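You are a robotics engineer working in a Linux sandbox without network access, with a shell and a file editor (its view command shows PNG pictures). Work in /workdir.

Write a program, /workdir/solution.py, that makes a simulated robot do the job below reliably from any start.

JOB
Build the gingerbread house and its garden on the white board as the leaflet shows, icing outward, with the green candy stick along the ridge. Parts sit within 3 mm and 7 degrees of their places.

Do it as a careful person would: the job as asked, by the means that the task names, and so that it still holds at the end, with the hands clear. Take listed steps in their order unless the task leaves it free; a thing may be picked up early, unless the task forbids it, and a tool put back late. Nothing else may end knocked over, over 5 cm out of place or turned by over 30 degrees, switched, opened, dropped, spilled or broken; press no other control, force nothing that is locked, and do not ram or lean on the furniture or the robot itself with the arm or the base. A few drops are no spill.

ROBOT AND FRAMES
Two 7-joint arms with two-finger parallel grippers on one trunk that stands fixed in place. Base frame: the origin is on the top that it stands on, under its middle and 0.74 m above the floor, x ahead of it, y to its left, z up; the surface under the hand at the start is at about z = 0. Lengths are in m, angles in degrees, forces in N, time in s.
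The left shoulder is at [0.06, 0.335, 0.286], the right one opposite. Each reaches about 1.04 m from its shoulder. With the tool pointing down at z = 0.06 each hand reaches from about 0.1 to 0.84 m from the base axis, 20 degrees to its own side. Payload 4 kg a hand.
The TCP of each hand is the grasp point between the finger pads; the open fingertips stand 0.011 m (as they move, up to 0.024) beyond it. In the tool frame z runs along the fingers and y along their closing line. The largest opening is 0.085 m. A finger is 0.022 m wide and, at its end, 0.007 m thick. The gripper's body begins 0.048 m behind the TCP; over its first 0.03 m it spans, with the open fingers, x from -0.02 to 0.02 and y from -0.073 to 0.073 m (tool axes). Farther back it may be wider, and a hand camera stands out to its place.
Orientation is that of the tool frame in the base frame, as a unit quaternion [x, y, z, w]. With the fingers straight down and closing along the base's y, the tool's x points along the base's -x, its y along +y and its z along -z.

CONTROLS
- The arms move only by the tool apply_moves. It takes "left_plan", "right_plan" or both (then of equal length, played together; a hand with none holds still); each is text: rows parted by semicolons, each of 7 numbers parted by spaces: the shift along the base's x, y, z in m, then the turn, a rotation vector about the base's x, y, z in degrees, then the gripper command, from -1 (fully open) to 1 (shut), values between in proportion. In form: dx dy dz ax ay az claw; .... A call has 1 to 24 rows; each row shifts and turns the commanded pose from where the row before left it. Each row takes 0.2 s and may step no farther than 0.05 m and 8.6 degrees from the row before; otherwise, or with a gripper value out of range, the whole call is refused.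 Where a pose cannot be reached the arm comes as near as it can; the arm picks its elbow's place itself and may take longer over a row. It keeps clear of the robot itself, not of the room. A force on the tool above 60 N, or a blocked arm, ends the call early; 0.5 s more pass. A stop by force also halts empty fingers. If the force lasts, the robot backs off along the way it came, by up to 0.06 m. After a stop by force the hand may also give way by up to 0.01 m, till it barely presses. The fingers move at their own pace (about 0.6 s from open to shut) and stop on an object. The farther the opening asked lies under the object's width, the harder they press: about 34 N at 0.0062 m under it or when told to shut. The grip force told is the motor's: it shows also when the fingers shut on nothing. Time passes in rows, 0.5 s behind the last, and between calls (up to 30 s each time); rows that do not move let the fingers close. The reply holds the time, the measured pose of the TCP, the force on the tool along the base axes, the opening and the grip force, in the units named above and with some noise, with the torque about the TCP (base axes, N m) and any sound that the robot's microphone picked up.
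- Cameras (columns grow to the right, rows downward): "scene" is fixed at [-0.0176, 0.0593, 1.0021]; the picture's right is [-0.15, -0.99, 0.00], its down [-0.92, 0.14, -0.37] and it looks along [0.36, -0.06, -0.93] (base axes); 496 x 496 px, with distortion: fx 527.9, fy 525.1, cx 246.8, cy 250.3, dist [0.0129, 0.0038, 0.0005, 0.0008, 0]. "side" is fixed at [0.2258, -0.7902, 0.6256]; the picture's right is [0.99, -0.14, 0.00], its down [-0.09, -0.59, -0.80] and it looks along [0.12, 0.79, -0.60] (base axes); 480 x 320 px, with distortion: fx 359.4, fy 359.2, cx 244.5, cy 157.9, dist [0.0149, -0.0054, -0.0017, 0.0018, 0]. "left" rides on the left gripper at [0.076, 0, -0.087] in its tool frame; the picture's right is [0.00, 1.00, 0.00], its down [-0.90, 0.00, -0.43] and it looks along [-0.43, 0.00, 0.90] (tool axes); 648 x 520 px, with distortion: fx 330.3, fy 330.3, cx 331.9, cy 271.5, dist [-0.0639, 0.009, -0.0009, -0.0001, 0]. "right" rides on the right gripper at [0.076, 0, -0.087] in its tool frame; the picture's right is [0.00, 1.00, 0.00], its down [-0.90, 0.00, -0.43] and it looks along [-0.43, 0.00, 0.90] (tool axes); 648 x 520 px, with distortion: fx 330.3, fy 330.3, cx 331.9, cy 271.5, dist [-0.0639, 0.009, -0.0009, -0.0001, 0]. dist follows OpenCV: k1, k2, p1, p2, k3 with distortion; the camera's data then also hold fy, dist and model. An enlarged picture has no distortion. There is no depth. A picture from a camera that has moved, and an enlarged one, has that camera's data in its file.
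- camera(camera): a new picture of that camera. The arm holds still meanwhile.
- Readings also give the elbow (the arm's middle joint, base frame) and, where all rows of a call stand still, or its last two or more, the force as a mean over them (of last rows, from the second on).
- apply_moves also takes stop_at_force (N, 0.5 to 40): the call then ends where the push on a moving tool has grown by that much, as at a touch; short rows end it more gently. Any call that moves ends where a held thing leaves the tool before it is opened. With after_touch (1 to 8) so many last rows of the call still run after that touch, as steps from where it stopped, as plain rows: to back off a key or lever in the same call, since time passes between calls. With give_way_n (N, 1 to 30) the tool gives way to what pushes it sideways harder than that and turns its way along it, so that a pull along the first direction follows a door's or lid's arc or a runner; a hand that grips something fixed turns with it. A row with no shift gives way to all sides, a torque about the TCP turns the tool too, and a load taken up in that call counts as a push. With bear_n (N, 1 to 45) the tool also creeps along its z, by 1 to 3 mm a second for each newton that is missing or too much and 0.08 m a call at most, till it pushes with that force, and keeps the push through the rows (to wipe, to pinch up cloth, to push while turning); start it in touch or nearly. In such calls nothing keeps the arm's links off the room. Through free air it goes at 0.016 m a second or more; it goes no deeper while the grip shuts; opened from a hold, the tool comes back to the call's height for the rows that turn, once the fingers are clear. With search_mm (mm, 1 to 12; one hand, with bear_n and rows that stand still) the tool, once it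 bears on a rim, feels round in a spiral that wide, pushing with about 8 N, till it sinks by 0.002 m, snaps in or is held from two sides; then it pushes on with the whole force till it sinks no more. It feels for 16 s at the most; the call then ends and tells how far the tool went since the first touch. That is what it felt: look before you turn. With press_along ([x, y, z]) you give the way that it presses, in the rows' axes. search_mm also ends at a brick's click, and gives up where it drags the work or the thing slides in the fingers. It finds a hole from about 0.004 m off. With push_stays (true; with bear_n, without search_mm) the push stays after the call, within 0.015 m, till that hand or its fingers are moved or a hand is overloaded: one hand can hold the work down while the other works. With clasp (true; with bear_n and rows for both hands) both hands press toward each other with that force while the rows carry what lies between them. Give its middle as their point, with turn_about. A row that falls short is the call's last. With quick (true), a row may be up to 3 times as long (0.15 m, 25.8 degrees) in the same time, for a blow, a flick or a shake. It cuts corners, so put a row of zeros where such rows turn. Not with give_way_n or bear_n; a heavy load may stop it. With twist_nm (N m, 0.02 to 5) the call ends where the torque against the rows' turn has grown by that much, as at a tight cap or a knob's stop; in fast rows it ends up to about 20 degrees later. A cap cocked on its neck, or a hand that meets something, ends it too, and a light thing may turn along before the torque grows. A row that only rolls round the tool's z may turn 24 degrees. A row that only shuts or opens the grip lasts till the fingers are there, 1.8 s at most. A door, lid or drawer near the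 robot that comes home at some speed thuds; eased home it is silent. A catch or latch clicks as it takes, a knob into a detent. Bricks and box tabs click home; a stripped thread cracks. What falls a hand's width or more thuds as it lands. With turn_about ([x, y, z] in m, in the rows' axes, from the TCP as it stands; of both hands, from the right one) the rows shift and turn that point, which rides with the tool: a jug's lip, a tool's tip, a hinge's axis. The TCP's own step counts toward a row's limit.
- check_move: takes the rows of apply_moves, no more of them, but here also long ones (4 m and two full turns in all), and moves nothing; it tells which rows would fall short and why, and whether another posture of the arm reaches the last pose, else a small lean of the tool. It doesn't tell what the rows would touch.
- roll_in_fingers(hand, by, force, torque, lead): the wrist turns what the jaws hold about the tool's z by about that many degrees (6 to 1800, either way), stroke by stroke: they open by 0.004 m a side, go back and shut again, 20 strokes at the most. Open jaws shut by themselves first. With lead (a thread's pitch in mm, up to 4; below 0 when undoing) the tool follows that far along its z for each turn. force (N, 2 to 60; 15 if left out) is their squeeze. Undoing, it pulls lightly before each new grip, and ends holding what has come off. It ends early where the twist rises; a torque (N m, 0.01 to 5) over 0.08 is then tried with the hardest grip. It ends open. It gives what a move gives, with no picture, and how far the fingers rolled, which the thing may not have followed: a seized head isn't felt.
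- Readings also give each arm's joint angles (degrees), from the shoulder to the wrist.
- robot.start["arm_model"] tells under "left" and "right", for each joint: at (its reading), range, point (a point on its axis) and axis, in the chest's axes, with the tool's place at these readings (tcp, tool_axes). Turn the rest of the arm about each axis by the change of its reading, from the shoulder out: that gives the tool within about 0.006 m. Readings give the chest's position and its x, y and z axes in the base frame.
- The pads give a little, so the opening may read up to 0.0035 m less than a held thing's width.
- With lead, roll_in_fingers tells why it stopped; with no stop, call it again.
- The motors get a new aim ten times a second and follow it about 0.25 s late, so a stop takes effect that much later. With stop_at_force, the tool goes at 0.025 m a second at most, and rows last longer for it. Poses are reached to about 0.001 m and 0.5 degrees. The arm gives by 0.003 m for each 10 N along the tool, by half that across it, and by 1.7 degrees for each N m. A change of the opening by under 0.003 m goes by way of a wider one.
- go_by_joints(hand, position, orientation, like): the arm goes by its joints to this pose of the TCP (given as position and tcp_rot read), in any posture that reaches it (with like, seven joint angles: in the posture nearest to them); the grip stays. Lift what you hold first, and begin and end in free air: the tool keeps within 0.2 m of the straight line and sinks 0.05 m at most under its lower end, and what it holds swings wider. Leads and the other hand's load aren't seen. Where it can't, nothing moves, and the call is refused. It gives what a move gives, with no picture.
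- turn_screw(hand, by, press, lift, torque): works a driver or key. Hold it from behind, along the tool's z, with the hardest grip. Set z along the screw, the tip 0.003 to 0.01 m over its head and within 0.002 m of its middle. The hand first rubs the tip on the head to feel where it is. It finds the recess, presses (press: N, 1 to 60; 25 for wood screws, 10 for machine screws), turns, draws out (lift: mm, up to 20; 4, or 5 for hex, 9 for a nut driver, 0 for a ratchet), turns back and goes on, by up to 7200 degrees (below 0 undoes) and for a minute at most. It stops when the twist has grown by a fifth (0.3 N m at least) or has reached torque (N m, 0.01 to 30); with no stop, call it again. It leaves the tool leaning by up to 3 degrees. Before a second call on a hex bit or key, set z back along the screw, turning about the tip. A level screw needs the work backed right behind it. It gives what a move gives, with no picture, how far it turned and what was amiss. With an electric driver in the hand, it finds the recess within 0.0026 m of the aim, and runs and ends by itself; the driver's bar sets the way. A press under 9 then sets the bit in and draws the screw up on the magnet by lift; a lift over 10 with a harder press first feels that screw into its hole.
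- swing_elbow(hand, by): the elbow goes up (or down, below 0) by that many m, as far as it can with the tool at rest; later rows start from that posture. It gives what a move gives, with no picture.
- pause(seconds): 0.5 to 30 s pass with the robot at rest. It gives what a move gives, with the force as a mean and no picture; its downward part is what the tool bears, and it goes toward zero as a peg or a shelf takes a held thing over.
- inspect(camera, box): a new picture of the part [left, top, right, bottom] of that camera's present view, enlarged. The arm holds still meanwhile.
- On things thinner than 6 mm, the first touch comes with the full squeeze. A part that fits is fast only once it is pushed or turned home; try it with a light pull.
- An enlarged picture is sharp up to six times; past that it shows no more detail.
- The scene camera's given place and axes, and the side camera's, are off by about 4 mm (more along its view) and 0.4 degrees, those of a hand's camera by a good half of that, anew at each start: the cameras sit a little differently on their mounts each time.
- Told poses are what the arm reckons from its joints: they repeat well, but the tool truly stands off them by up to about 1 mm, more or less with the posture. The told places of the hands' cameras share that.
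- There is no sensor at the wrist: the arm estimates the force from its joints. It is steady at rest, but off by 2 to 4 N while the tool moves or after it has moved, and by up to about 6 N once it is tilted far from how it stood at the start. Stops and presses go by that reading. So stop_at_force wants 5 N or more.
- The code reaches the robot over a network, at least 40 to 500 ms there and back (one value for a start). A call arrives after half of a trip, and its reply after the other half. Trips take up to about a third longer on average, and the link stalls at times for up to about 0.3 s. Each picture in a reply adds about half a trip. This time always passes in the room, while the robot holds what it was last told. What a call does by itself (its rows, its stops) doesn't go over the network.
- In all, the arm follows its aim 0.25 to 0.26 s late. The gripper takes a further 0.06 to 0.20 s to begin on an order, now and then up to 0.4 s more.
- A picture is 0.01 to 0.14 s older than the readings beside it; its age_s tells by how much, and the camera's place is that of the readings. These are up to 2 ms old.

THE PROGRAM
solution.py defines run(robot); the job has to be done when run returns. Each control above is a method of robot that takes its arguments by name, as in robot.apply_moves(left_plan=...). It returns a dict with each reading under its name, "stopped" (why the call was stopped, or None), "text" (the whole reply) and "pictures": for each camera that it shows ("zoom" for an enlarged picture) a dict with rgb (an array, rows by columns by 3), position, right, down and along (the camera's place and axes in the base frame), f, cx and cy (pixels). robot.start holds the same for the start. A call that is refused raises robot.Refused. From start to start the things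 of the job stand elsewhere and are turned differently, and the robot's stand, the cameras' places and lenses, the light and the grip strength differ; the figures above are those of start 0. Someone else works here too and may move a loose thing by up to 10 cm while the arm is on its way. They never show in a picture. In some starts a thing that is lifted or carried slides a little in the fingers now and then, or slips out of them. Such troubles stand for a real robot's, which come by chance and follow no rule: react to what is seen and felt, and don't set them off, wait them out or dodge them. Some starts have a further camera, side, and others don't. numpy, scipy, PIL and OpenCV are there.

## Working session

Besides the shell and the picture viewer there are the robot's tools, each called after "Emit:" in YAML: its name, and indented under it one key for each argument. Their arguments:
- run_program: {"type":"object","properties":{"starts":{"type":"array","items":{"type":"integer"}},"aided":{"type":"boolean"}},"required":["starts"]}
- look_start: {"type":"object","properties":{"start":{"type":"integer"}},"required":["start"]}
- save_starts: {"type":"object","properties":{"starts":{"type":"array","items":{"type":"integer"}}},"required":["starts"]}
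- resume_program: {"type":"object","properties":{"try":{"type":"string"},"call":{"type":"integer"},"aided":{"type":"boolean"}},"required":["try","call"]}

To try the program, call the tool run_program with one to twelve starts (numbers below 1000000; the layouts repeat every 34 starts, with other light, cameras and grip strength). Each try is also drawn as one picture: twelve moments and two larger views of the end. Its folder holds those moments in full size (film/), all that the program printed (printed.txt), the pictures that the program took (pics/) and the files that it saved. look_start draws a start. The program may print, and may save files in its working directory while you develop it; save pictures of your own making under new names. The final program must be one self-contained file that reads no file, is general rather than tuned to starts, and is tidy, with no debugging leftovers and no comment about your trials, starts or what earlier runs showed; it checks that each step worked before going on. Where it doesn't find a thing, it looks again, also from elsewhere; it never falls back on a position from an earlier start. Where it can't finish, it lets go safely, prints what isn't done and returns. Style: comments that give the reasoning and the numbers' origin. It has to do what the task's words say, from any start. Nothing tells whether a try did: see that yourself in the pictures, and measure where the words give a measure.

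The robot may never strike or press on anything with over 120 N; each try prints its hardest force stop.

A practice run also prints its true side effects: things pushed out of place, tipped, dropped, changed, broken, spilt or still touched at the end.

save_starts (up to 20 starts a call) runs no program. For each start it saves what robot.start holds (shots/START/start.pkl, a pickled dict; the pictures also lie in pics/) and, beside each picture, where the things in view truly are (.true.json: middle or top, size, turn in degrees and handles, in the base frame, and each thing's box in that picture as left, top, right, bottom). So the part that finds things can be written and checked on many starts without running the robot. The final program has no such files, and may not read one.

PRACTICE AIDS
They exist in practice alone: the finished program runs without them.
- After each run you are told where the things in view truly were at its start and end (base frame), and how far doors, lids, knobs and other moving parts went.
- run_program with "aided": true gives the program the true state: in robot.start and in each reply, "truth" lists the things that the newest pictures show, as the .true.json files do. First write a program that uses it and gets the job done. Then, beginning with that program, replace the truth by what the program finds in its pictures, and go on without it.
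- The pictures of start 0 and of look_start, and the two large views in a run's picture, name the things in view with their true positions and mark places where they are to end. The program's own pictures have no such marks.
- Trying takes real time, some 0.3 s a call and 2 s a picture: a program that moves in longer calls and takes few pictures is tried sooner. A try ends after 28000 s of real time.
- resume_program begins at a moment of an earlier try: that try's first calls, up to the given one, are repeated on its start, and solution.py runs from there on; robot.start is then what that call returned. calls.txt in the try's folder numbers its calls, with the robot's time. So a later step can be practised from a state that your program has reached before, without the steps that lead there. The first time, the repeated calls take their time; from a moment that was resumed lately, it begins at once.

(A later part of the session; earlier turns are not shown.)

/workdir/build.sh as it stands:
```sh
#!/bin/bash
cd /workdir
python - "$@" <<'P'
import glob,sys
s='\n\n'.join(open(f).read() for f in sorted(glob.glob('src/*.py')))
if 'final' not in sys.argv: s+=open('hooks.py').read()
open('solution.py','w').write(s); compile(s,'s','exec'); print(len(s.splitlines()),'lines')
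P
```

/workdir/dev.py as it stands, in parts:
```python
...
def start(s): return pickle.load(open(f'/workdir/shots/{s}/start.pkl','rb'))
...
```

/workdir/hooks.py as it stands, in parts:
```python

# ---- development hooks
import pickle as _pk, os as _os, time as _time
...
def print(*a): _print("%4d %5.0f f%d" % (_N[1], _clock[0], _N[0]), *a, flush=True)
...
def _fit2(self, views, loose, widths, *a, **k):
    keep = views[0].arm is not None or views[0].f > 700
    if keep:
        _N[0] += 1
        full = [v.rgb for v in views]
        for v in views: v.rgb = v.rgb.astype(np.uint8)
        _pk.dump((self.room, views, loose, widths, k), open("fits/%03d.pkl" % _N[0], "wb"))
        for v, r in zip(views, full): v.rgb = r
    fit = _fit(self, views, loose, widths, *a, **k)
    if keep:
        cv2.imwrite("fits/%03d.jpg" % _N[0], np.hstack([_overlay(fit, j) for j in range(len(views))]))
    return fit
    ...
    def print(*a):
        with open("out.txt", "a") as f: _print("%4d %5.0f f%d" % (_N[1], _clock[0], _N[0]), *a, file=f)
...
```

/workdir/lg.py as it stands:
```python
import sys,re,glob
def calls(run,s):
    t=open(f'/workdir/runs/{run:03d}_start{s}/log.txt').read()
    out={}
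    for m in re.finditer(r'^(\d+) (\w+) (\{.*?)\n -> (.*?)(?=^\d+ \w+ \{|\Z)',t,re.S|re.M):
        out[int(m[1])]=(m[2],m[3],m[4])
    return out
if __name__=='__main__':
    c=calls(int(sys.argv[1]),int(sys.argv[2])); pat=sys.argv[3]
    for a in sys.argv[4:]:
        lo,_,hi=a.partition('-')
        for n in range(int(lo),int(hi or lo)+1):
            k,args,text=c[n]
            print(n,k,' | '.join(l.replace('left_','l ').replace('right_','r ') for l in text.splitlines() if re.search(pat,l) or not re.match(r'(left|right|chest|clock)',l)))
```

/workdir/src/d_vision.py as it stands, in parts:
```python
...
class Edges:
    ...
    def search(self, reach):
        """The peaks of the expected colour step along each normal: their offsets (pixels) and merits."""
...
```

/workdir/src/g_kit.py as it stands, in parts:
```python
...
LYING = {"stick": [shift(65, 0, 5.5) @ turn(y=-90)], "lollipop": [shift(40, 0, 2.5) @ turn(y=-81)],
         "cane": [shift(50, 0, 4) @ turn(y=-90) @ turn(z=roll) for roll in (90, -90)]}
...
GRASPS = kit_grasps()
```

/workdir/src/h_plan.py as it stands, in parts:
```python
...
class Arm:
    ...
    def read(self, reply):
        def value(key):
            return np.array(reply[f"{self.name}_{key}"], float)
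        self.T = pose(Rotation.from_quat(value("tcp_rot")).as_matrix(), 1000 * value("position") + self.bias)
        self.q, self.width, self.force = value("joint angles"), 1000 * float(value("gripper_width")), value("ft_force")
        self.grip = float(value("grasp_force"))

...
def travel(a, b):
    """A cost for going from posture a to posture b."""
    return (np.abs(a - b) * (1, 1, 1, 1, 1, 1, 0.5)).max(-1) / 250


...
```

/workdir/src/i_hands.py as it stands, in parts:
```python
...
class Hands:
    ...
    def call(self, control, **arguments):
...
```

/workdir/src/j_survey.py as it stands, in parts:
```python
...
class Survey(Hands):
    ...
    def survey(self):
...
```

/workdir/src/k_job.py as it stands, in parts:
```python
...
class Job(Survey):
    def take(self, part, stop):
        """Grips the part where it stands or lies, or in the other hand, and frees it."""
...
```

View /workdir/v/a.png

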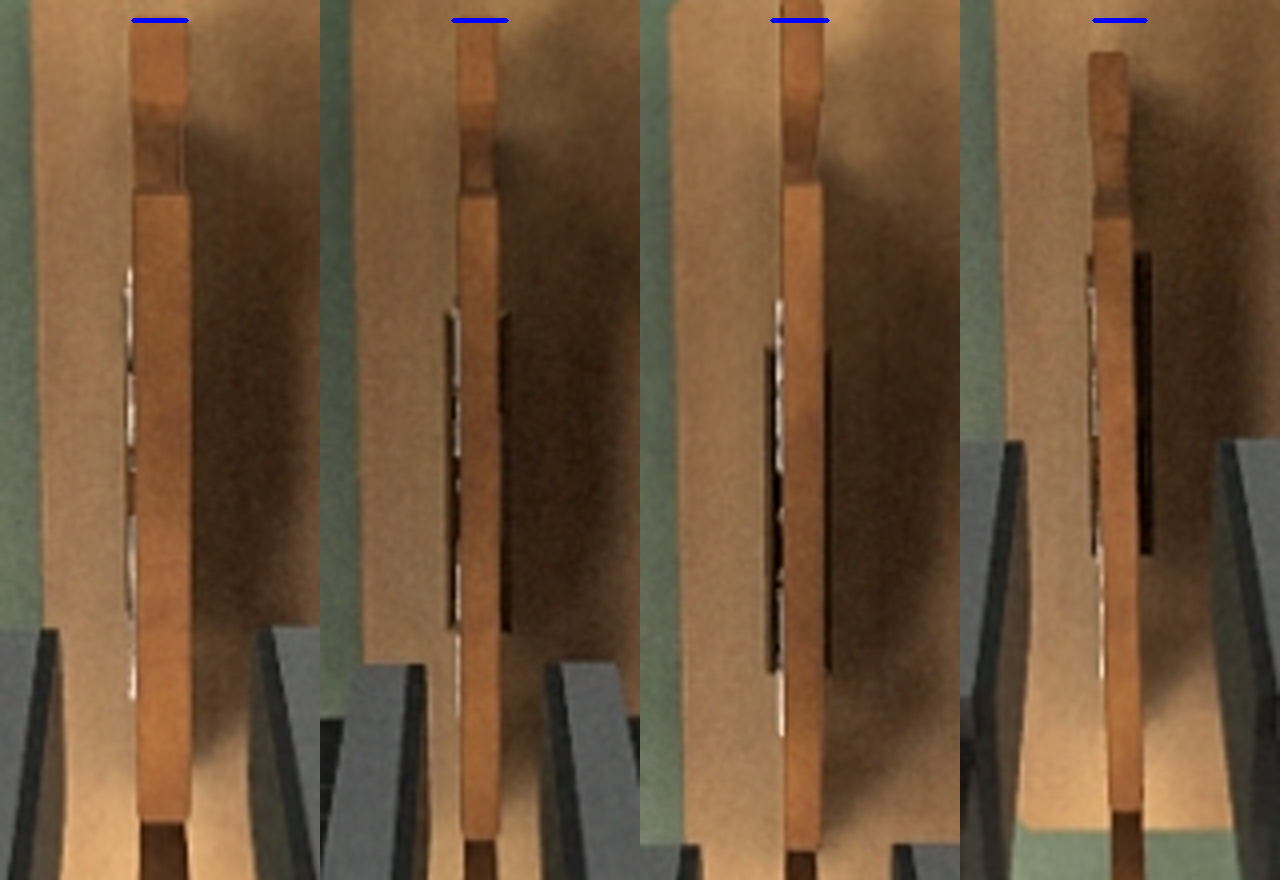

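```bash
cd /workdir; python - <<'P'
import glob,re
from lg import calls
for run,s in [(13,3),(13,10),(13,11),(13,2),(13,8),(17,0),(17,1),(17,4)]:
    c=calls(run,s); row=[]
    for l in open(f'runs/{run:03d}_start{s}/out.txt'):
        w=l.split()
        if len(w)>3 and w[3]=='grip' and float(w[4])<12:
            n=int(w[0]); k,args,text=c[n]; h='left' if 'left_plan' in args else 'right'
            claw=float(re.findall(r"[-\d.]+",args.split(';')[0])[-1])
            g=lambda m,key:float(re.search(h+'_'+key+r': ([-\d.]+)',c[m][2])[1])
            row.append(f"{h[0]}{w[4]}>{(1-claw)*42.5:.0f}:{1000*g(n,'gripper_width'):.1f}/{g(n,'grasp_force'):.0f},{1000*g(n+1,'gripper_width'):.1f}/{g(n+1,'grasp_force'):.0f}")
    print(run,s,' '.join(row[:17]))
P
```

```text
13 3 r6.6>3:5.3/43,4.5/42 l6.6>3:6.4/17,6.4/17 l6.6>3:5.6/39,5.3/39 l6.6>3:6.4/20,6.4/18 l6.6>3:4.8/40,3.9/39 l6.6>3:6.7/18,6.4/19 l6.6>3:6.4/16,6.4/17 l6.6>3:6.4/18,6.4/18 l11>7:10.9/23,10.9/24 r6.6>3:5.6/41,4.8/39 r6.6>3:5.6/40,5.3/39
13 10 r6.6>3:5.7/29,5.2/28 r6.6>3:5.7/29,5.7/30 l6.6>3:5.7/30,5.2/15 l6.6>3:6.0/19,6.0/20 l6.6>3:5.7/30,5.7/30 l6.6>3:6.0/32,5.7/32 l6.6>3:5.7/28,5.7/27 l6.6>3:5.7/32,4.7/31 l11>7:10.9/20,10.9/19 l6.6>3:5.7/30,5.7/29 r6.6>3:5.7/33,4.7/32
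13 11 r6.6>3:5.8/31,5.8/31 r6.6>3:6.4/15,6.4/14 r6.6>3:6.4/14,6.4/14 r6.6>3:5.8/32,5.8/32 l6.6>3:5.1/30,5.1/29 r6.6>3:5.8/32,5.1/31 r6.6>3:5.8/31,5.8/31 r11>7:10.9/14,10.9/14 l6.6>3:5.8/32,5.8/32 r8>4:8.0/30,8.0/30
13 2 l6.6>3:6.7/9,11.2/0 l6.6>2:6.5/21,6.5/21 l6.6>2:6.0/21,6.0/21 r6.6>2:6.5/22,6.5/21 r6.6>2:6.5/10,6.5/11 r6.6>2:6.5/21,6.5/21 r6.6>2:6.5/20,6.5/20 r6.6>2:6.5/21,6.5/21 l11>7:10.7/12,10.7/12 l6.6>2:6.5/21,6.5/21 l6.6>2:6.5/21,6.0/21 l8>4:8.0/9,11.5/0 l8>3:8.0/18,8.0/18
13 8 r6.6>3:6.5/24,6.5/25 r6.6>3:6.5/26,6.0/27 r6.6>3:6.0/26,6.0/26 r6.6>3:6.0/25,6.0/25 r6.6>3:6.5/24,6.5/24 r6.6>3:6.0/25,6.0/24 r6.6>3:6.5/24,6.0/24 r6.6>3:6.0/26,6.0/25 l11>7:10.9/14,10.9/15 l6.6>3:6.0/26,6.0/25 r6.6>3:6.0/25,6.0/25
17 0 r6.6>3:6.0/33,5.3/32 r6.6>3:5.3/32,4.8/31 r6.6>3:4.8/31,4.8/31 r6.6>3:5.3/31,4.8/31 r6.6>3:5.6/28,5.6/29 l6.6>3:5.6/29,5.6/29 r6.6>3:5.6/29,5.6/30 l6.6>3:6.0/32,5.6/31 l6.6>3:5.6/28,5.6/28 r11>7:10.8/19,10.8/18 l6.6>3:5.6/30,5.3/30 l6.6>3:5.6/30,5.3/30 r6.6>3:5.3/32,5.3/31
17 1 r6.6>3:6.8/11,6.8/11 r6.6>3:5.6/34,5.6/32 l6.6>3:6.5/35,5.6/33 r6.6>3:5.3/31,5.3/31 l6.6>3:5.6/32,5.3/32 l6.6>3:6.0/33,5.3/31 r6.6>3:6.8/12,6.8/12 r6.6>3:6.5/12,6.5/12 r6.6>3:6.8/14,6.5/14 r6.6>3:6.5/14,6.5/14 l6.6>3:5.3/32,4.8/32 l6.6>3:4.8/34,4.8/34
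17 4 r6.6>3:6.7/10,6.7/11 r6.6>3:6.7/10,6.7/11 r6.6>3:6.7/11,6.7/11 r6.6>3:6.5/13,6.5/13 l6.6>3:5.9/24,5.9/24 l6.6>3:6.5/12,6.5/12 l6.6>3:6.5/25,5.9/25 l6.6>3:5.9/24,5.9/23 l11>7:10.8/15,10.8/15 l6.6>3:6.5/25,5.9/25 l6.6>3:5.9/24,5.9/24 l6.6>3:5.9/11,5.9/10
```

```bash
cd /workdir; for s in 0 1 3; do grep -m1 " at " runs/017_start$s/out.txt; done; cat > solution.py <<'E'
def run(robot):
    def go(*ws):
        r = robot.apply_moves(right_plan=";".join(f"0 0 0 0 0 0 {1-2*w/85:.5f}" for w in ws))
        return r
    def show(r): return "%.1f/%.0f" % (1000*r["right_gripper_width"], r["right_grasp_force"])
    tests = [(17.6,[(6,)]),(17.6,[(5,)]),(11,[(5,)]),(17.6,[(4,)]),(11,[(4,)]),(17.6,[(7,),(4,)]),(17.6,[(7,4)]),(17.6,[(6,),(3,)]),(17.6,[(7,),(3,)]),(17.6,[(6,3)]),(17.6,[(8,7,6,5,4,3)]),(11,[(3,)])]
    for o, seq in tests:
        out = []
        for k in range(4):
            go(o)
            rs = [go(*ws) for ws in seq]
            out.append(">".join(show(r) for r in rs))
        print(o, seq, " ".join(out))
        if rs[-1]["right_gripper_width"] < 0.0055: break
E
```

```text
  39    90 f9  at [-0.7  0.1  0.3 -0.1 -0.1  0. ]
  38    93 f9  at [-0.2  0.6  0.   0.3  0.1  0.3]
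  40    93 f9  at [-0.   0.9 -0.1 -0.3  0.  -0. ]
```

Emit:
resume_program:
  try: "017_start3"
  call: 40

```text
start 3: the program ran to its end; ended at 117 s after 24 calls; force stops 0; side effects: gh side0 is still touched; picture: runs/018_start3/film.png
truly, at the start (base frame, m): slotted house board middle [0.35, 0.149, 0.01], turned -16.0 degrees; gingerbread side wall middle [0.26, 0.397, 0.047], turned -92.0 degrees; gingerbread door gable middle [0.352, 0.393, 0.064], turned -92.0 degrees; gingerbread roof middle [0.444, 0.39, 0.056], turned -92.0 degrees; gingerbread fence middle [0.209, -0.118, 0.034], turned -100.0 degrees; candy cane middle [0.227, -0.197, 0.044], turned -10.0 degrees; gingerbread side wall middle [0.306, 0.395, 0.047], turned -92.0 degrees; gingerbread window gable middle [0.398, 0.391, 0.064], turned -92.0 degrees; gingerbread roof middle [0.49, 0.388, 0.056], turned -92.0 degrees; gingerbread fence middle [0.254, -0.126, 0.034], turned -100.0 degrees; candy cane middle [0.286, -0.207, 0.044], turned -10.0 degrees; gingerbread door piece middle [0.163, -0.11, 0.04], turned -100.0 degrees; tabbed tree half middle [0.299, -0.134, 0.048], turned -100.0 degrees; pointed tree half middle [0.345, -0.141, 0.051], turned -100.0 degrees; lollipop middle [0.072, 0.131, 0.008], turned 62.0 degrees; candy stick middle [0.333, -0.215, 0.069], turned -10.0 degrees
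truly, at the end (base frame, m): slotted house board middle [0.35, 0.149, 0.01], turned -16.0 degrees; gingerbread side wall middle [0.261, 0.397, 0.047], turned -92.0 degrees; gingerbread door gable middle [0.352, 0.393, 0.064], turned -92.0 degrees; gingerbread roof middle [0.444, 0.39, 0.056], turned -92.0 degrees; gingerbread fence middle [0.209, -0.118, 0.034], turned -100.0 degrees; candy cane middle [0.227, -0.197, 0.044], turned -10.0 degrees; gingerbread side wall middle [0.306, 0.395, 0.047], turned -92.0 degrees; gingerbread window gable middle [0.398, 0.391, 0.064], turned -92.0 degrees; gingerbread roof middle [0.49, 0.388, 0.056], turned -92.0 degrees; gingerbread fence middle [0.254, -0.126, 0.034], turned -100.0 degrees; candy cane middle [0.286, -0.207, 0.044], turned -10.0 degrees; gingerbread door piece middle [0.163, -0.11, 0.04], turned -100.0 degrees; tabbed tree half middle [0.299, -0.134, 0.048], turned -100.0 degrees; pointed tree half middle [0.345, -0.141, 0.051], turned -100.0 degrees; lollipop middle [0.072, 0.131, 0.008], turned 62.0 degrees; candy stick middle [0.333, -0.215, 0.069], turned -10.0 degrees
17.6 [(6,)] 6.7/2 6.7/3 6.7/6 6.7/1
17.6 [(5,)] 5.3/36 5.9/0 5.9/0 5.9/0
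11 [(5,)] 5.9/0 5.3/3 5.3/4 5.3/4
```

```bash
cd /workdir; cat > solution.py <<'E'
def run(robot):
    def go(*ws):
        return robot.apply_moves(right_plan=";".join(f"0 0 0 0 0 0 {1-2*w/85:.5f}" for w in ws))
    def show(r): return "%.1f/%.1f" % (1000*r["right_gripper_width"], r["right_grasp_force"])
    for o, seq in [(17.6,[(6,)])]*3+[(11,[(6,)])]*3+[(17.6,[(5.6,)])]*2+[(17.6,[(6,),(3,)])]*10+[(11,[(6,),(4,)])]*6:
        go(o)
        rs = [go(*ws) for ws in seq]
        print(o, seq, ">".join(show(r) for r in rs))
        if rs[-1]["right_gripper_width"] < 0.0058: break
E
```

```text
(no output)
```

Emit:
resume_program:
  try: "017_start3"
  call: 40

```text
start 3: the program ran to its end; ended at 111 s after 19 calls; force stops 0; side effects: gh side0 is still touched; picture: runs/019_start3/film.png
truly, at the start (base frame, m): slotted house board middle [0.35, 0.149, 0.01], turned -16.0 degrees; gingerbread side wall middle [0.26, 0.397, 0.047], turned -92.0 degrees; gingerbread door gable middle [0.352, 0.393, 0.064], turned -92.0 degrees; gingerbread roof middle [0.444, 0.39, 0.056], turned -92.0 degrees; gingerbread fence middle [0.209, -0.118, 0.034], turned -100.0 degrees; candy cane middle [0.227, -0.197, 0.044], turned -10.0 degrees; gingerbread side wall middle [0.306, 0.395, 0.047], turned -92.0 degrees; gingerbread window gable middle [0.398, 0.391, 0.064], turned -92.0 degrees; gingerbread roof middle [0.49, 0.388, 0.056], turned -92.0 degrees; gingerbread fence middle [0.254, -0.126, 0.034], turned -100.0 degrees; candy cane middle [0.286, -0.207, 0.044], turned -10.0 degrees; gingerbread door piece middle [0.163, -0.11, 0.04], turned -100.0 degrees; tabbed tree half middle [0.299, -0.134, 0.048], turned -100.0 degrees; pointed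 tree half middle [0.345, -0.141, 0.051], turned -100.0 degrees; lollipop middle [0.072, 0.131, 0.008], turned 62.0 degrees; candy stick middle [0.333, -0.215, 0.069], turned -10.0 degrees
truly, at the end (base frame, m): slotted house board middle [0.35, 0.149, 0.01], turned -16.0 degrees; gingerbread side wall middle [0.261, 0.397, 0.047], turned -92.0 degrees; gingerbread door gable middle [0.352, 0.393, 0.064], turned -92.0 degrees; gingerbread roof middle [0.444, 0.39, 0.056], turned -92.0 degrees; gingerbread fence middle [0.209, -0.118, 0.034], turned -100.0 degrees; candy cane middle [0.227, -0.197, 0.044], turned -10.0 degrees; gingerbread side wall middle [0.306, 0.395, 0.047], turned -92.0 degrees; gingerbread window gable middle [0.398, 0.391, 0.064], turned -92.0 degrees; gingerbread roof middle [0.49, 0.388, 0.056], turned -92.0 degrees; gingerbread fence middle [0.254, -0.126, 0.034], turned -100.0 degrees; candy cane middle [0.286, -0.207, 0.044], turned -10.0 degrees; gingerbread door piece middle [0.163, -0.11, 0.04], turned -100.0 degrees; tabbed tree half middle [0.299, -0.134, 0.048], turned -100.0 degrees; pointed tree half middle [0.345, -0.141, 0.051], turned -100.0 degrees; lollipop middle [0.072, 0.131, 0.008], turned 62.0 degrees; candy stick middle [0.333, -0.215, 0.069], turned -10.0 degrees
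17.6 [(6,)] 6.7/1.6
17.6 [(6,)] 6.7/3.4
17.6 [(6,)] 6.7/5.8
11 [(6,)] 6.7/1.9
11 [(6,)] 6.7/3.6
11 [(6,)] 6.7/5.5
17.6 [(5.6,)] 6.7/6.2
17.6 [(5.6,)] 6.7/7.0
17.6 [(6,), (3,)] 6.7/1.3>5.3/34.3
```

```bash
cd /workdir; cat > solution.py <<'E'
def run(robot):
    def go(*ws):
        return robot.apply_moves(right_plan=";".join(f"0 0 0 0 0 0 {1-2*w/85:.5f}" for w in ws))
    def show(r): return "%.1f/%.1f" % (1000*r["right_gripper_width"], r["right_grasp_force"])
    heights=[0,0,.036,.036,.027,.027]; k=0; c=1-2*17.6/85
    def hop():
        nonlocal k
        if k==5: raise SystemExit
        go(17.6); d=heights[k+1]-heights[k]; k+=1
        robot.apply_moves(right_plan=";".join(f"{x} {y} {z} 0 0 0 {c}" for x,y,z in [(0,0,.035),(0,0,.035),(0,0,0),(.046,-.0017,0),(0,0,0),(0,0,0),(0,0,(d-.07)/2),(0,0,(d-.07)/2)]))
        print("next plate")
    try:
        for first, second, n in [(5.6,None,5),(5.4,None,3),(6,3,8),(6,2,3),(6,4,4)]:
            for _ in range(n):
                rs=[]
                for _ in range(5):
                    go(11); rs.append(go(first))
                    if second is None or rs[-1]["right_grasp_force"]>4.5: break
                if second: rs.append(go(second))
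                print(first, second, " ".join(show(r) for r in rs))
                if rs[-1]["right_grasp_force"] > 29 or rs[-1]["right_gripper_width"]<.0058: hop(); break
    except SystemExit: pass
E
```

```text
(no output)
```

Emit:
resume_program:
  try: "017_start3"
  call: 40

```text
start 3: the program ran to its end; ended at 169 s after 68 calls; force stops 0; side effects: none; picture: runs/020_start3/film.png
truly, at the start (base frame, m): slotted house board middle [0.35, 0.149, 0.01], turned -16.0 degrees; gingerbread side wall middle [0.26, 0.397, 0.047], turned -92.0 degrees; gingerbread door gable middle [0.352, 0.393, 0.064], turned -92.0 degrees; gingerbread roof middle [0.444, 0.39, 0.056], turned -92.0 degrees; gingerbread fence middle [0.209, -0.118, 0.034], turned -100.0 degrees; candy cane middle [0.227, -0.197, 0.044], turned -10.0 degrees; gingerbread side wall middle [0.306, 0.395, 0.047], turned -92.0 degrees; gingerbread window gable middle [0.398, 0.391, 0.064], turned -92.0 degrees; gingerbread roof middle [0.49, 0.388, 0.056], turned -92.0 degrees; gingerbread fence middle [0.254, -0.126, 0.034], turned -100.0 degrees; candy cane middle [0.286, -0.207, 0.044], turned -10.0 degrees; gingerbread door piece middle [0.163, -0.11, 0.04], turned -100.0 degrees; tabbed tree half middle [0.299, -0.134, 0.048], turned -100.0 degrees; pointed tree half middle [0.345, -0.141, 0.051], turned -100.0 degrees; lollipop middle [0.072, 0.131, 0.008], turned 62.0 degrees; candy stick middle [0.333, -0.215, 0.069], turned -10.0 degrees
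truly, at the end (base frame, m): slotted house board middle [0.35, 0.149, 0.01], turned -16.0 degrees; gingerbread side wall middle [0.26, 0.397, 0.047], turned -92.0 degrees; gingerbread door gable middle [0.352, 0.393, 0.064], turned -92.0 degrees; gingerbread roof middle [0.444, 0.39, 0.056], turned -92.0 degrees; gingerbread fence middle [0.209, -0.118, 0.034], turned -100.0 degrees; candy cane middle [0.227, -0.197, 0.044], turned -10.0 degrees; gingerbread side wall middle [0.306, 0.395, 0.047], turned -92.0 degrees; gingerbread window gable middle [0.398, 0.391, 0.064], turned -92.0 degrees; gingerbread roof middle [0.49, 0.388, 0.056], turned -92.0 degrees; gingerbread fence middle [0.254, -0.126, 0.034], turned -100.0 degrees; candy cane middle [0.286, -0.207, 0.044], turned -10.0 degrees; gingerbread door piece middle [0.163, -0.11, 0.04], turned -100.0 degrees; tabbed tree half middle [0.299, -0.134, 0.048], turned -100.0 degrees; pointed tree half middle [0.345, -0.141, 0.051], turned -100.0 degrees; lollipop middle [0.072, 0.131, 0.008], turned 62.0 degrees; candy stick middle [0.333, -0.215, 0.069], turned -10.0 degrees
5.6 None 6.7/5.3
5.6 None 6.7/6.0
5.6 None 6.7/7.3
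5.6 None 6.7/5.2
5.6 None 6.7/6.4
5.4 None 6.7/7.4
5.4 None 6.7/7.3
5.4 None 6.7/7.5
6 3 6.7/2.2 6.7/3.6 6.7/4.7 5.3/37.6
next plate
6 2 6.7/3.7 6.7/5.2 5.3/37.4
next plate
6 4 6.7/3.6 6.7/4.3 6.7/4.4 6.7/4.4 6.7/4.2 6.4/15.0
6 4 6.7/2.5 6.7/4.6 6.4/15.8
6 4 6.7/2.1 6.7/3.7 6.7/4.7 6.4/15.5
6 4 6.7/2.8 6.7/4.4 6.7/4.3 6.7/4.2 6.7/4.0 5.3/42.6
next plate
```

```bash
cd /workdir; ./build.sh; python - <<'P'
s=open('solution.py').read()
a=s.index('def run(robot):\n    job = Job(robot)'); b=s.index('# ---- development hooks')
s=s[:a]+'''
def run(robot):
    job = Job(robot); job.survey(); room = job.room
    protocols = [("A", [[5.3]]), ("B", [[5.0]]), ("C", [[4.5]]), ("D", [[7.7], [4.5]]), ("E", [[7.7, 4.5]]), ("F", "move"), ("G", [[6.6], [3.5]]), ("H", [[7.7],[4.5],[4.5]])][:7]
    state = [0]
    def grip(arm, width):
        def go(ws, dz=0):
            r = job.call("apply_moves", **{arm.name+"_plan": ";".join(f"0 0 {dz*(-1)**k} 0 0 0 {1-2*w/85:.5f}" for k, w in enumerate(ws))})
            return "%.1f/%.1f" % (arm.width, arm.grip)
        for _ in range(12):
            name, seq = protocols[state[0] % len(protocols)]; state[0] += 1
            go([11])
            out = [go([4.5]*6, 0.0003)] if seq == "move" else [go(ws) for ws in seq]
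            print("EXP", name, " ".join(out))
            if arm.width < 6.1 or arm.grip > 27: break
        return False
    job.grip = grip
    for part in room.parts:
        if part.kind in LYING: continue
        picks = [p for p in room.picks(part, part.T, [g for g in GRASPS[part.kind] if g.width < 10], part.seat)]
        if not picks: continue
        try: job.take(part, min(picks, key=lambda p: p.cost + p.grasp.cost + 3*travel(p.arm.q, p.before)))
        except Failed as e: print("EXP --", part.kind, str(e)[:40])
'''+s[b:]
s=s.replace('keep = views[0].arm is not None or views[0].f > 700','keep = False')
open('solution.py','w').write(s)
P
```

```text
1986 lines
```

Emit:
run_program:
  starts: [0,3,10,4]

```text
start 0: the program ran to its end; ended at 252 s after 160 calls; force stops 0; side effects: none; picture: runs/021_start0/film.png
truly, at the start (base frame, m): slotted house board middle [0.398, 0.039, 0.01], turned 89.0 degrees; gingerbread side wall middle [0.268, 0.268, 0.047], turned -89.0 degrees; gingerbread door gable middle [0.36, 0.269, 0.064], turned -89.0 degrees; gingerbread roof middle [0.452, 0.27, 0.056], turned -89.0 degrees; gingerbread fence middle [0.244, -0.178, 0.034], turned -99.0 degrees; candy cane middle [0.263, -0.257, 0.044], turned -9.0 degrees; gingerbread side wall middle [0.314, 0.268, 0.047], turned -89.0 degrees; gingerbread window gable middle [0.406, 0.27, 0.064], turned -89.0 degrees; gingerbread roof middle [0.498, 0.271, 0.056], turned -89.0 degrees; gingerbread fence middle [0.289, -0.185, 0.034], turned -99.0 degrees; candy cane middle [0.322, -0.266, 0.044], turned -9.0 degrees; gingerbread door piece middle [0.198, -0.171, 0.04], turned -99.0 degrees; tabbed tree half middle [0.335, -0.192, 0.048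], turned -99.0 degrees; pointed tree half middle [0.38, -0.199, 0.051], turned -99.0 degrees; lollipop middle [0.347, -0.374, 0.008], turned -66.0 degrees; candy stick middle [0.369, -0.274, 0.069], turned -9.0 degrees
truly, at the end (base frame, m): slotted house board middle [0.398, 0.039, 0.01], turned 89.0 degrees; gingerbread side wall middle [0.267, 0.268, 0.047], turned -89.0 degrees; gingerbread door gable middle [0.359, 0.269, 0.064], turned -89.0 degrees; gingerbread roof middle [0.452, 0.27, 0.056], turned -89.0 degrees; gingerbread fence middle [0.243, -0.178, 0.034], turned -99.0 degrees; candy cane middle [0.263, -0.257, 0.044], turned -9.0 degrees; gingerbread side wall middle [0.313, 0.268, 0.047], turned -89.0 degrees; gingerbread window gable middle [0.405, 0.27, 0.064], turned -90.0 degrees; gingerbread roof middle [0.498, 0.271, 0.056], turned -89.0 degrees; gingerbread fence middle [0.29, -0.185, 0.034], turned -99.0 degrees; candy cane middle [0.322, -0.266, 0.044], turned -9.0 degrees; gingerbread door piece middle [0.197, -0.171, 0.04], turned -99.0 degrees; tabbed tree half middle [0.335, -0.192, 0.048], turned -99.0 degrees; pointed tree half middle [0.38, -0.199, 0.051], turned -100.0 degrees; lollipop middle [0.347, -0.374, 0.008], turned -66.0 degrees; candy stick middle [0.369, -0.274, 0.069], turned -9.0 degrees

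start 3: the program ran to its end; ended at 239 s after 165 calls; force stops 0; side effects: none; picture: runs/021_start3/film.png
truly, at the start (base frame, m): slotted house board middle [0.35, 0.149, 0.01], turned -16.0 degrees; gingerbread side wall middle [0.26, 0.397, 0.047], turned -92.0 degrees; gingerbread door gable middle [0.352, 0.393, 0.064], turned -92.0 degrees; gingerbread roof middle [0.444, 0.39, 0.056], turned -92.0 degrees; gingerbread fence middle [0.209, -0.118, 0.034], turned -100.0 degrees; candy cane middle [0.227, -0.197, 0.044], turned -10.0 degrees; gingerbread side wall middle [0.306, 0.395, 0.047], turned -92.0 degrees; gingerbread window gable middle [0.398, 0.391, 0.064], turned -92.0 degrees; gingerbread roof middle [0.49, 0.388, 0.056], turned -92.0 degrees; gingerbread fence middle [0.254, -0.126, 0.034], turned -100.0 degrees; candy cane middle [0.286, -0.207, 0.044], turned -10.0 degrees; gingerbread door piece middle [0.163, -0.11, 0.04], turned -100.0 degrees; tabbed tree half middle [0.299, -0.134, 0.048], turned -100.0 degrees; pointed tree half middle [0.345, -0.141, 0.051], turned -100.0 degrees; lollipop middle [0.072, 0.131, 0.008], turned 62.0 degrees; candy stick middle [0.333, -0.215, 0.069], turned -10.0 degrees
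truly, at the end (base frame, m): slotted house board middle [0.35, 0.149, 0.01], turned -16.0 degrees; gingerbread side wall middle [0.261, 0.397, 0.047], turned -92.0 degrees; gingerbread door gable middle [0.352, 0.393, 0.064], turned -92.0 degrees; gingerbread roof middle [0.444, 0.39, 0.056], turned -92.0 degrees; gingerbread fence middle [0.209, -0.118, 0.034], turned -99.0 degrees; candy cane middle [0.227, -0.197, 0.044], turned -10.0 degrees; gingerbread side wall middle [0.305, 0.395, 0.047], turned -92.0 degrees; gingerbread window gable middle [0.398, 0.391, 0.064], turned -92.0 degrees; gingerbread roof middle [0.491, 0.388, 0.056], turned -92.0 degrees; gingerbread fence middle [0.254, -0.126, 0.034], turned -100.0 degrees; candy cane middle [0.286, -0.207, 0.044], turned -10.0 degrees; gingerbread door piece middle [0.163, -0.11, 0.04], turned -100.0 degrees; tabbed tree half middle [0.299, -0.134, 0.048], turned -99.0 degrees; pointed tree half middle [0.345, -0.141, 0.051], turned -100.0 degrees; lollipop middle [0.072, 0.131, 0.008], turned 62.0 degrees; candy stick middle [0.333, -0.215, 0.069], turned -10.0 degrees

start 10: the program ran to its end; ended at 272 s after 153 calls; force stops 0; side effects: none; picture: runs/021_start10/film.png
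truly, at the start (base frame, m): slotted house board middle [0.334, 0.137, 0.01], turned 168.0 degrees; gingerbread side wall middle [0.256, 0.362, 0.047], turned -78.0 degrees; gingerbread door gable middle [0.346, 0.381, 0.064], turned -78.0 degrees; gingerbread roof middle [0.436, 0.399, 0.056], turned -78.0 degrees; gingerbread fence middle [0.152, -0.11, 0.034], turned -104.0 degrees; candy cane middle [0.164, -0.19, 0.044], turned -14.0 degrees; gingerbread side wall middle [0.301, 0.372, 0.047], turned -78.0 degrees; gingerbread window gable middle [0.391, 0.39, 0.064], turned -78.0 degrees; gingerbread roof middle [0.481, 0.408, 0.056], turned -78.0 degrees; gingerbread fence middle [0.196, -0.121, 0.034], turned -104.0 degrees; candy cane middle [0.223, -0.205, 0.044], turned -14.0 degrees; gingerbread door piece middle [0.107, -0.099, 0.04], turned -104.0 degrees; tabbed tree half middle [0.241, -0.132, 0.048], turned -104.0 degrees; pointed tree half middle [0.286, -0.143, 0.051], turned -104.0 degrees; lollipop middle [0.441, -0.142, 0.008], turned 27.0 degrees; candy stick middle [0.269, -0.216, 0.069], turned -14.0 degrees
truly, at the end (base frame, m): slotted house board middle [0.334, 0.137, 0.01], turned 168.0 degrees; gingerbread side wall middle [0.256, 0.362, 0.047], turned -79.0 degrees; gingerbread door gable middle [0.346, 0.381, 0.064], turned -79.0 degrees; gingerbread roof middle [0.437, 0.4, 0.056], turned -79.0 degrees; gingerbread fence middle [0.151, -0.11, 0.034], turned -104.0 degrees; candy cane middle [0.164, -0.19, 0.044], turned -14.0 degrees; gingerbread side wall middle [0.3, 0.371, 0.047], turned -78.0 degrees; gingerbread window gable middle [0.391, 0.39, 0.064], turned -80.0 degrees; gingerbread roof middle [0.482, 0.409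, 0.056], turned -79.0 degrees; gingerbread fence middle [0.197, -0.121, 0.034], turned -104.0 degrees; candy cane middle [0.223, -0.205, 0.044], turned -14.0 degrees; gingerbread door piece middle [0.107, -0.099, 0.04], turned -104.0 degrees; tabbed tree half middle [0.241, -0.132, 0.048], turned -104.0 degrees; pointed tree half middle [0.286, -0.143, 0.051], turned -104.0 degrees; lollipop middle [0.441, -0.142, 0.008], turned 27.0 degrees; candy stick middle [0.269, -0.216, 0.069], turned -14.0 degrees

start 4: the program ran to its end; ended at 402 s after 251 calls; force stops 0; side effects: none; picture: runs/021_start4/film.png
truly, at the start (base frame, m): slotted house board middle [0.37, -0.134, 0.01], turned -100.0 degrees; gingerbread side wall middle [0.146, 0.135, 0.047], turned -83.0 degrees; gingerbread door gable middle [0.237, 0.146, 0.064], turned -83.0 degrees; gingerbread roof middle [0.328, 0.158, 0.056], turned -83.0 degrees; gingerbread fence middle [0.2, -0.369, 0.034], turned -85.0 degrees; candy cane middle [0.238, -0.441, 0.044], turned 6.0 degrees; gingerbread side wall middle [0.191, 0.141, 0.047], turned -83.0 degrees; gingerbread window gable middle [0.283, 0.152, 0.064], turned -83.0 degrees; gingerbread roof middle [0.374, 0.163, 0.056], turned -83.0 degrees; gingerbread fence middle [0.245, -0.364, 0.034], turned -85.0 degrees; candy cane middle [0.298, -0.435, 0.044], turned 5.0 degrees; gingerbread door piece middle [0.154, -0.373, 0.04], turned -85.0 degrees; tabbed tree half middle [0.291, -0.36, 0.048], turned -85.0 degrees; pointed tree half middle [0.337, -0.356, 0.051], turned -85.0 degrees; lollipop middle [0.157, -0.208, 0.008], turned -130.0 degrees; candy stick middle [0.345, -0.43, 0.069], turned 5.0 degrees
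truly, at the end (base frame, m): slotted house board middle [0.37, -0.134, 0.01], turned -100.0 degrees; gingerbread side wall middle [0.145, 0.135, 0.047], turned -83.0 degrees; gingerbread door gable middle [0.236, 0.146, 0.064], turned -83.0 degrees; gingerbread roof middle [0.328, 0.157, 0.056], turned -83.0 degrees; gingerbread fence middle [0.199, -0.369, 0.034], turned -85.0 degrees; candy cane middle [0.238, -0.441, 0.044], turned 6.0 degrees; gingerbread side wall middle [0.19, 0.14, 0.047], turned -83.0 degrees; gingerbread window gable middle [0.283, 0.151, 0.064], turned -84.0 degrees; gingerbread roof middle [0.374, 0.163, 0.056], turned -83.0 degrees; gingerbread fence middle [0.246, -0.365, 0.034], turned -85.0 degrees; candy cane middle [0.298, -0.435, 0.044], turned 6.0 degrees; gingerbread door piece middle [0.155, -0.373, 0.04], turned -85.0 degrees; tabbed tree half middle [0.292, -0.36, 0.048], turned -85.0 degrees; pointed tree half middle [0.337, -0.356, 0.051], turned -85.0 degrees; lollipop middle [0.157, -0.208, 0.008], turned -130.0 degrees; candy stick middle [0.345, -0.43, 0.069], turned 5.0 degrees
```

```bash
cd /workdir; for s in 0 3 10 4; do echo "== $s"; grep EXP runs/021_start$s/out.txt | sed 's/.*EXP //; s/the fingers.*//' | tr '\n' '|' | sed 's/|-- /  <</g; s/ |/>\n/g'; done
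```

```text
== 0
A 6.7/5.4|B 6.7/5.2|C 5.3/27.7  <<wall>
D 8.4/0.1 6.0/29.7  <<wall>
E 5.6/27.1  <<door gable>
F 6.7/7.1|G 7.2/0.8 5.6/26.6  <<window gable>
A 6.7/7.2|B 6.7/5.4|C 5.6/27.9  <<roof>
D 22.1/0.1 6.5/28.7  <<roof>
E 6.0/29.7  <<door>
F 6.7/8.0|G 6.7/1.3 5.6/25.9  <<fence>
A 6.7/5.6|B 6.7/6.2|C 5.6/29.0  <<fence>
D 7.9/0.1 6.0/29.4  <<tabbed tree>
E 6.0/29.2  <<pointed tree>
== 3
A 6.7/6.9|B 6.7/6.7|C 6.7/7.3|D 6.7/0.0 5.3/33.5  <<wall>
E 6.7/9.4|F 6.7/7.9|G 6.7/1.8 5.3/35.0  <<wall>
A 5.6/35.8  <<door gable>
B 5.6/35.7  <<window gable>
C 6.7/9.9|D 8.4/0.1 6.4/12.3|E 6.4/11.4|F 6.7/8.9|G 6.7/0.9 5.3/33.9  <<roof>
A 5.6/35.8  <<roof>
B 6.7/7.0|C 6.4/11.7|D 8.4/0.0 5.3/36.8  <<door>
E 5.6/38.2  <<fence>
F 5.3/38.5  <<fence>
G 6.7/0.0 4.8/33.6  <<tabbed tree>
A 6.7/7.6|B 6.7/6.4|C 5.3/37.2  <<pointed tree>
== 10
A 5.7/26.7  <<wall>
B 6.8/7.2|C 5.7/30.8  <<wall>
D 8.3/0.0 6.0/30.1  <<door gable>
E 5.7/30.9  <<window gable>
F 5.7/29.4  <<roof>
G 6.8/2.9 5.2/27.8  <<roof>
A 6.8/4.9|B 6.8/9.6|C 5.7/29.2  <<door>
D 8.8/0.0 6.8/9.5|E 5.7/30.9  <<fence>
F 5.2/29.5  <<fence>
G 6.8/0.9 6.0/27.3  <<tabbed tree>
A 6.8/9.7|B 6.0/29.6  <<pointed tree>
== 4
A 6.5/22.2|B 6.7/4.2|C 6.7/6.5|D 8.4/0.0 6.5/22.8|E 6.7/6.2|F 6.7/5.1|G 6.7/0.7 6.5/22.1|A 6.7/4.1|B 6.7/4.1|C 6.5/22.8|D 21.6/1.1 6.5/23.7|E 6.7/4.0  <<wall>
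F 6.7/4.4|G 6.7/2.5 5.9/22.2  <<wall>
A 6.5/23.6|B 6.7/5.0|C 5.9/24.5  <<door gable>
D 8.1/0.1 6.7/7.3|E 6.7/5.1|F 6.5/23.1|G 7.3/0.0 6.5/20.9|A 6.7/4.2|B 6.7/3.9|C 6.5/23.9|D 8.1/0.0 6.5/7.1|E 6.5/24.1|F 6.5/6.1|G 6.7/1.1 6.5/22.2|A 6.7/3.8  <<window gable>
B 6.7/4.3|C 5.9/22.7  <<roof>
D 8.1/0.0 6.7/7.0|E 6.5/23.8|F 6.5/6.5|G 7.3/0.1 5.9/25.8  <<roof>
A 6.7/5.1|B 5.9/22.5  <<door>
C 6.7/5.1|D 7.3/0.1 6.7/5.4|E 6.7/7.5|F 6.7/5.2|G 6.7/0.7 6.5/22.3|A 6.5/23.6|B 6.5/23.5|C 6.5/6.4|D 8.1/0.0 6.5/24.7|E 6.5/5.8|F 6.5/5.5|G 6.7/0.6 6.5/24.1  <<fence>
A 5.9/23.1  <<fence>
B 6.7/4.8|C 6.7/8.1|D 8.1/0.1 6.5/25.0|E 6.5/5.6|F 6.5/4.8|G 6.5/0.3 5.9/23.7  <<tabbed tree>
A 6.5/22.5|B 6.5/3.7|C 5.9/24.9  <<pointed tree>
```

```bash
cd /workdir; grep -m2 " at \|EXP" runs/021_start10/out.txt; python lg.py 21 10 "position" $(grep -m1 " at " runs/021_start10/out.txt | awk '{print $1}'); cat > solution.py <<'E'
import numpy as np
def run(robot):
    h = min(("left","right"), key=lambda h: robot.start[h+"_position"][2])
    def rows(rs, **k): return robot.apply_moves(**{h+"_plan": ";".join(f"{x} {y} {z} 0 0 0 {1-2*w/85:.5f}" for x,y,z,w in rs)}, **k)
    def go(*ws): return rows([(0,0,0,w) for w in ws])
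    def show(r): return "%.1f/%.1f" % (1000*r[h+"_gripper_width"], r[h+"_grasp_force"])
    heights=[0,0,.036,.036,.027,.027]; k=0
    def hop():
        nonlocal k
        if k==5: raise SystemExit
        go(17.6); d=heights[k+1]-heights[k]; k+=1
        rows([(x,y,z,17.6) for x,y,z in [(0,0,.035),(0,0,.035),(0,0,0),(.045,.0093,0),(0,0,0),(0,0,0),(0,0,(d-.07)/2),(0,0,(d-.07)/2)]])
        print("next plate")
    try:
        for w in (5.8, 5.65, 5.55, 5.55):
            out=[]
            for j in range(9):
                go(11 if j%2 else 17.6); r=go(w); out.append(show(r))
                if r[h+"_grasp_force"]>20: hop()
            print(w, " ".join(out))
            if w<5.7:
                go(11); r0=go(w); out=[]
                for j in range(4):
                    r=rows([(0,0,-.0008,w)]*2+[(0,0,0,w)]*2); out.append("%.1f:%.1f"%(1000*(r[h+"_position"][2]-r0[h+"_position"][2]), r[h+"_ft_force"][2]-r0[h+"_ft_force"][2]))
                print("push", show(r0), " ".join(out), show(r))
                go(11); rows([(0,0,r0[h+"_position"][2]-r[h+"_position"][2],11)])
    except SystemExit: pass
E
```

```text
  39    91 f0  at [-0.3  0.5  0.1  0.6  0.1 -0. ]
  41    94 f0 EXP A 5.7/26.7
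39 apply_moves l position: [0.0114, 0.6053, 0.4502] | r position: [0.257, 0.358, 0.0862] | chest position: [0.0002, -0.0, 0.2857]
```

```bash
cd /workdir && ls && wc -l src/*.py && cat build.sh && cat solution.py | head -80
```

```text
__pycache__
bak
build.sh
dev.py
hooks.py
leaflets.pkl
lg.py
m2.py
m3.py
m4.py
meas.py
mont.py
o1.txt
o2.txt
pics
rb.py
runs
shots
solution.py
src
start0
strips.py
t1.py
t10.py
t11.py
t12.py
t13.py
t14.py
t2.py
t3.py
t4.py
t5.py
t6.py
t7.py
t8.py
t9.py
v
    87 src/a_math.py
   211 src/b_shapes.py
    82 src/c_kin.py
   216 src/d_vision.py
   103 src/e_room.py
   106 src/f_search.py
   148 src/g_kit.py
   398 src/h_plan.py
   208 src/i_hands.py
   163 src/j_survey.py
   195 src/k_job.py
  1917 total
#!/bin/bash
cd /workdir
python - "$@" <<'P'
import glob,sys
s='\n\n'.join(open(f).read() for f in sorted(glob.glob('src/*.py')))
if 'final' not in sys.argv: s+=open('hooks.py').read()
open('solution.py','w').write(s); compile(s,'s','exec'); print(len(s.splitlines()),'lines')
P
import numpy as np
def run(robot):
    h = min(("left","right"), key=lambda h: robot.start[h+"_position"][2])
    def rows(rs, **k): return robot.apply_moves(**{h+"_plan": ";".join(f"{x} {y} {z} 0 0 0 {1-2*w/85:.5f}" for x,y,z,w in rs)}, **k)
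    def go(*ws): return rows([(0,0,0,w) for w in ws])
    def show(r): return "%.1f/%.1f" % (1000*r[h+"_gripper_width"], r[h+"_grasp_force"])
    heights=[0,0,.036,.036,.027,.027]; k=0
    def hop():
        nonlocal k
        if k==5: raise SystemExit
        go(17.6); d=heights[k+1]-heights[k]; k+=1
        rows([(x,y,z,17.6) for x,y,z in [(0,0,.035),(0,0,.035),(0,0,0),(.045,.0093,0),(0,0,0),(0,0,0),(0,0,(d-.07)/2),(0,0,(d-.07)/2)]])
        print("next plate")
    try:
        for w in (5.8, 5.65, 5.55, 5.55):
            out=[]
            for j in range(9):
                go(11 if j%2 else 17.6); r=go(w); out.append(show(r))
                if r[h+"_grasp_force"]>20: hop()
            print(w, " ".join(out))
            if w<5.7:
                go(11); r0=go(w); out=[]
                for j in range(4):
                    r=rows([(0,0,-.0008,w)]*2+[(0,0,0,w)]*2); out.append("%.1f:%.1f"%(1000*(r[h+"_position"][2]-r0[h+"_position"][2]), r[h+"_ft_force"][2]-r0[h+"_ft_force"][2]))
                print("push", show(r0), " ".join(out), show(r))
                go(11); rows([(0,0,r0[h+"_position"][2]-r[h+"_position"][2],11)])
    except SystemExit: pass
```

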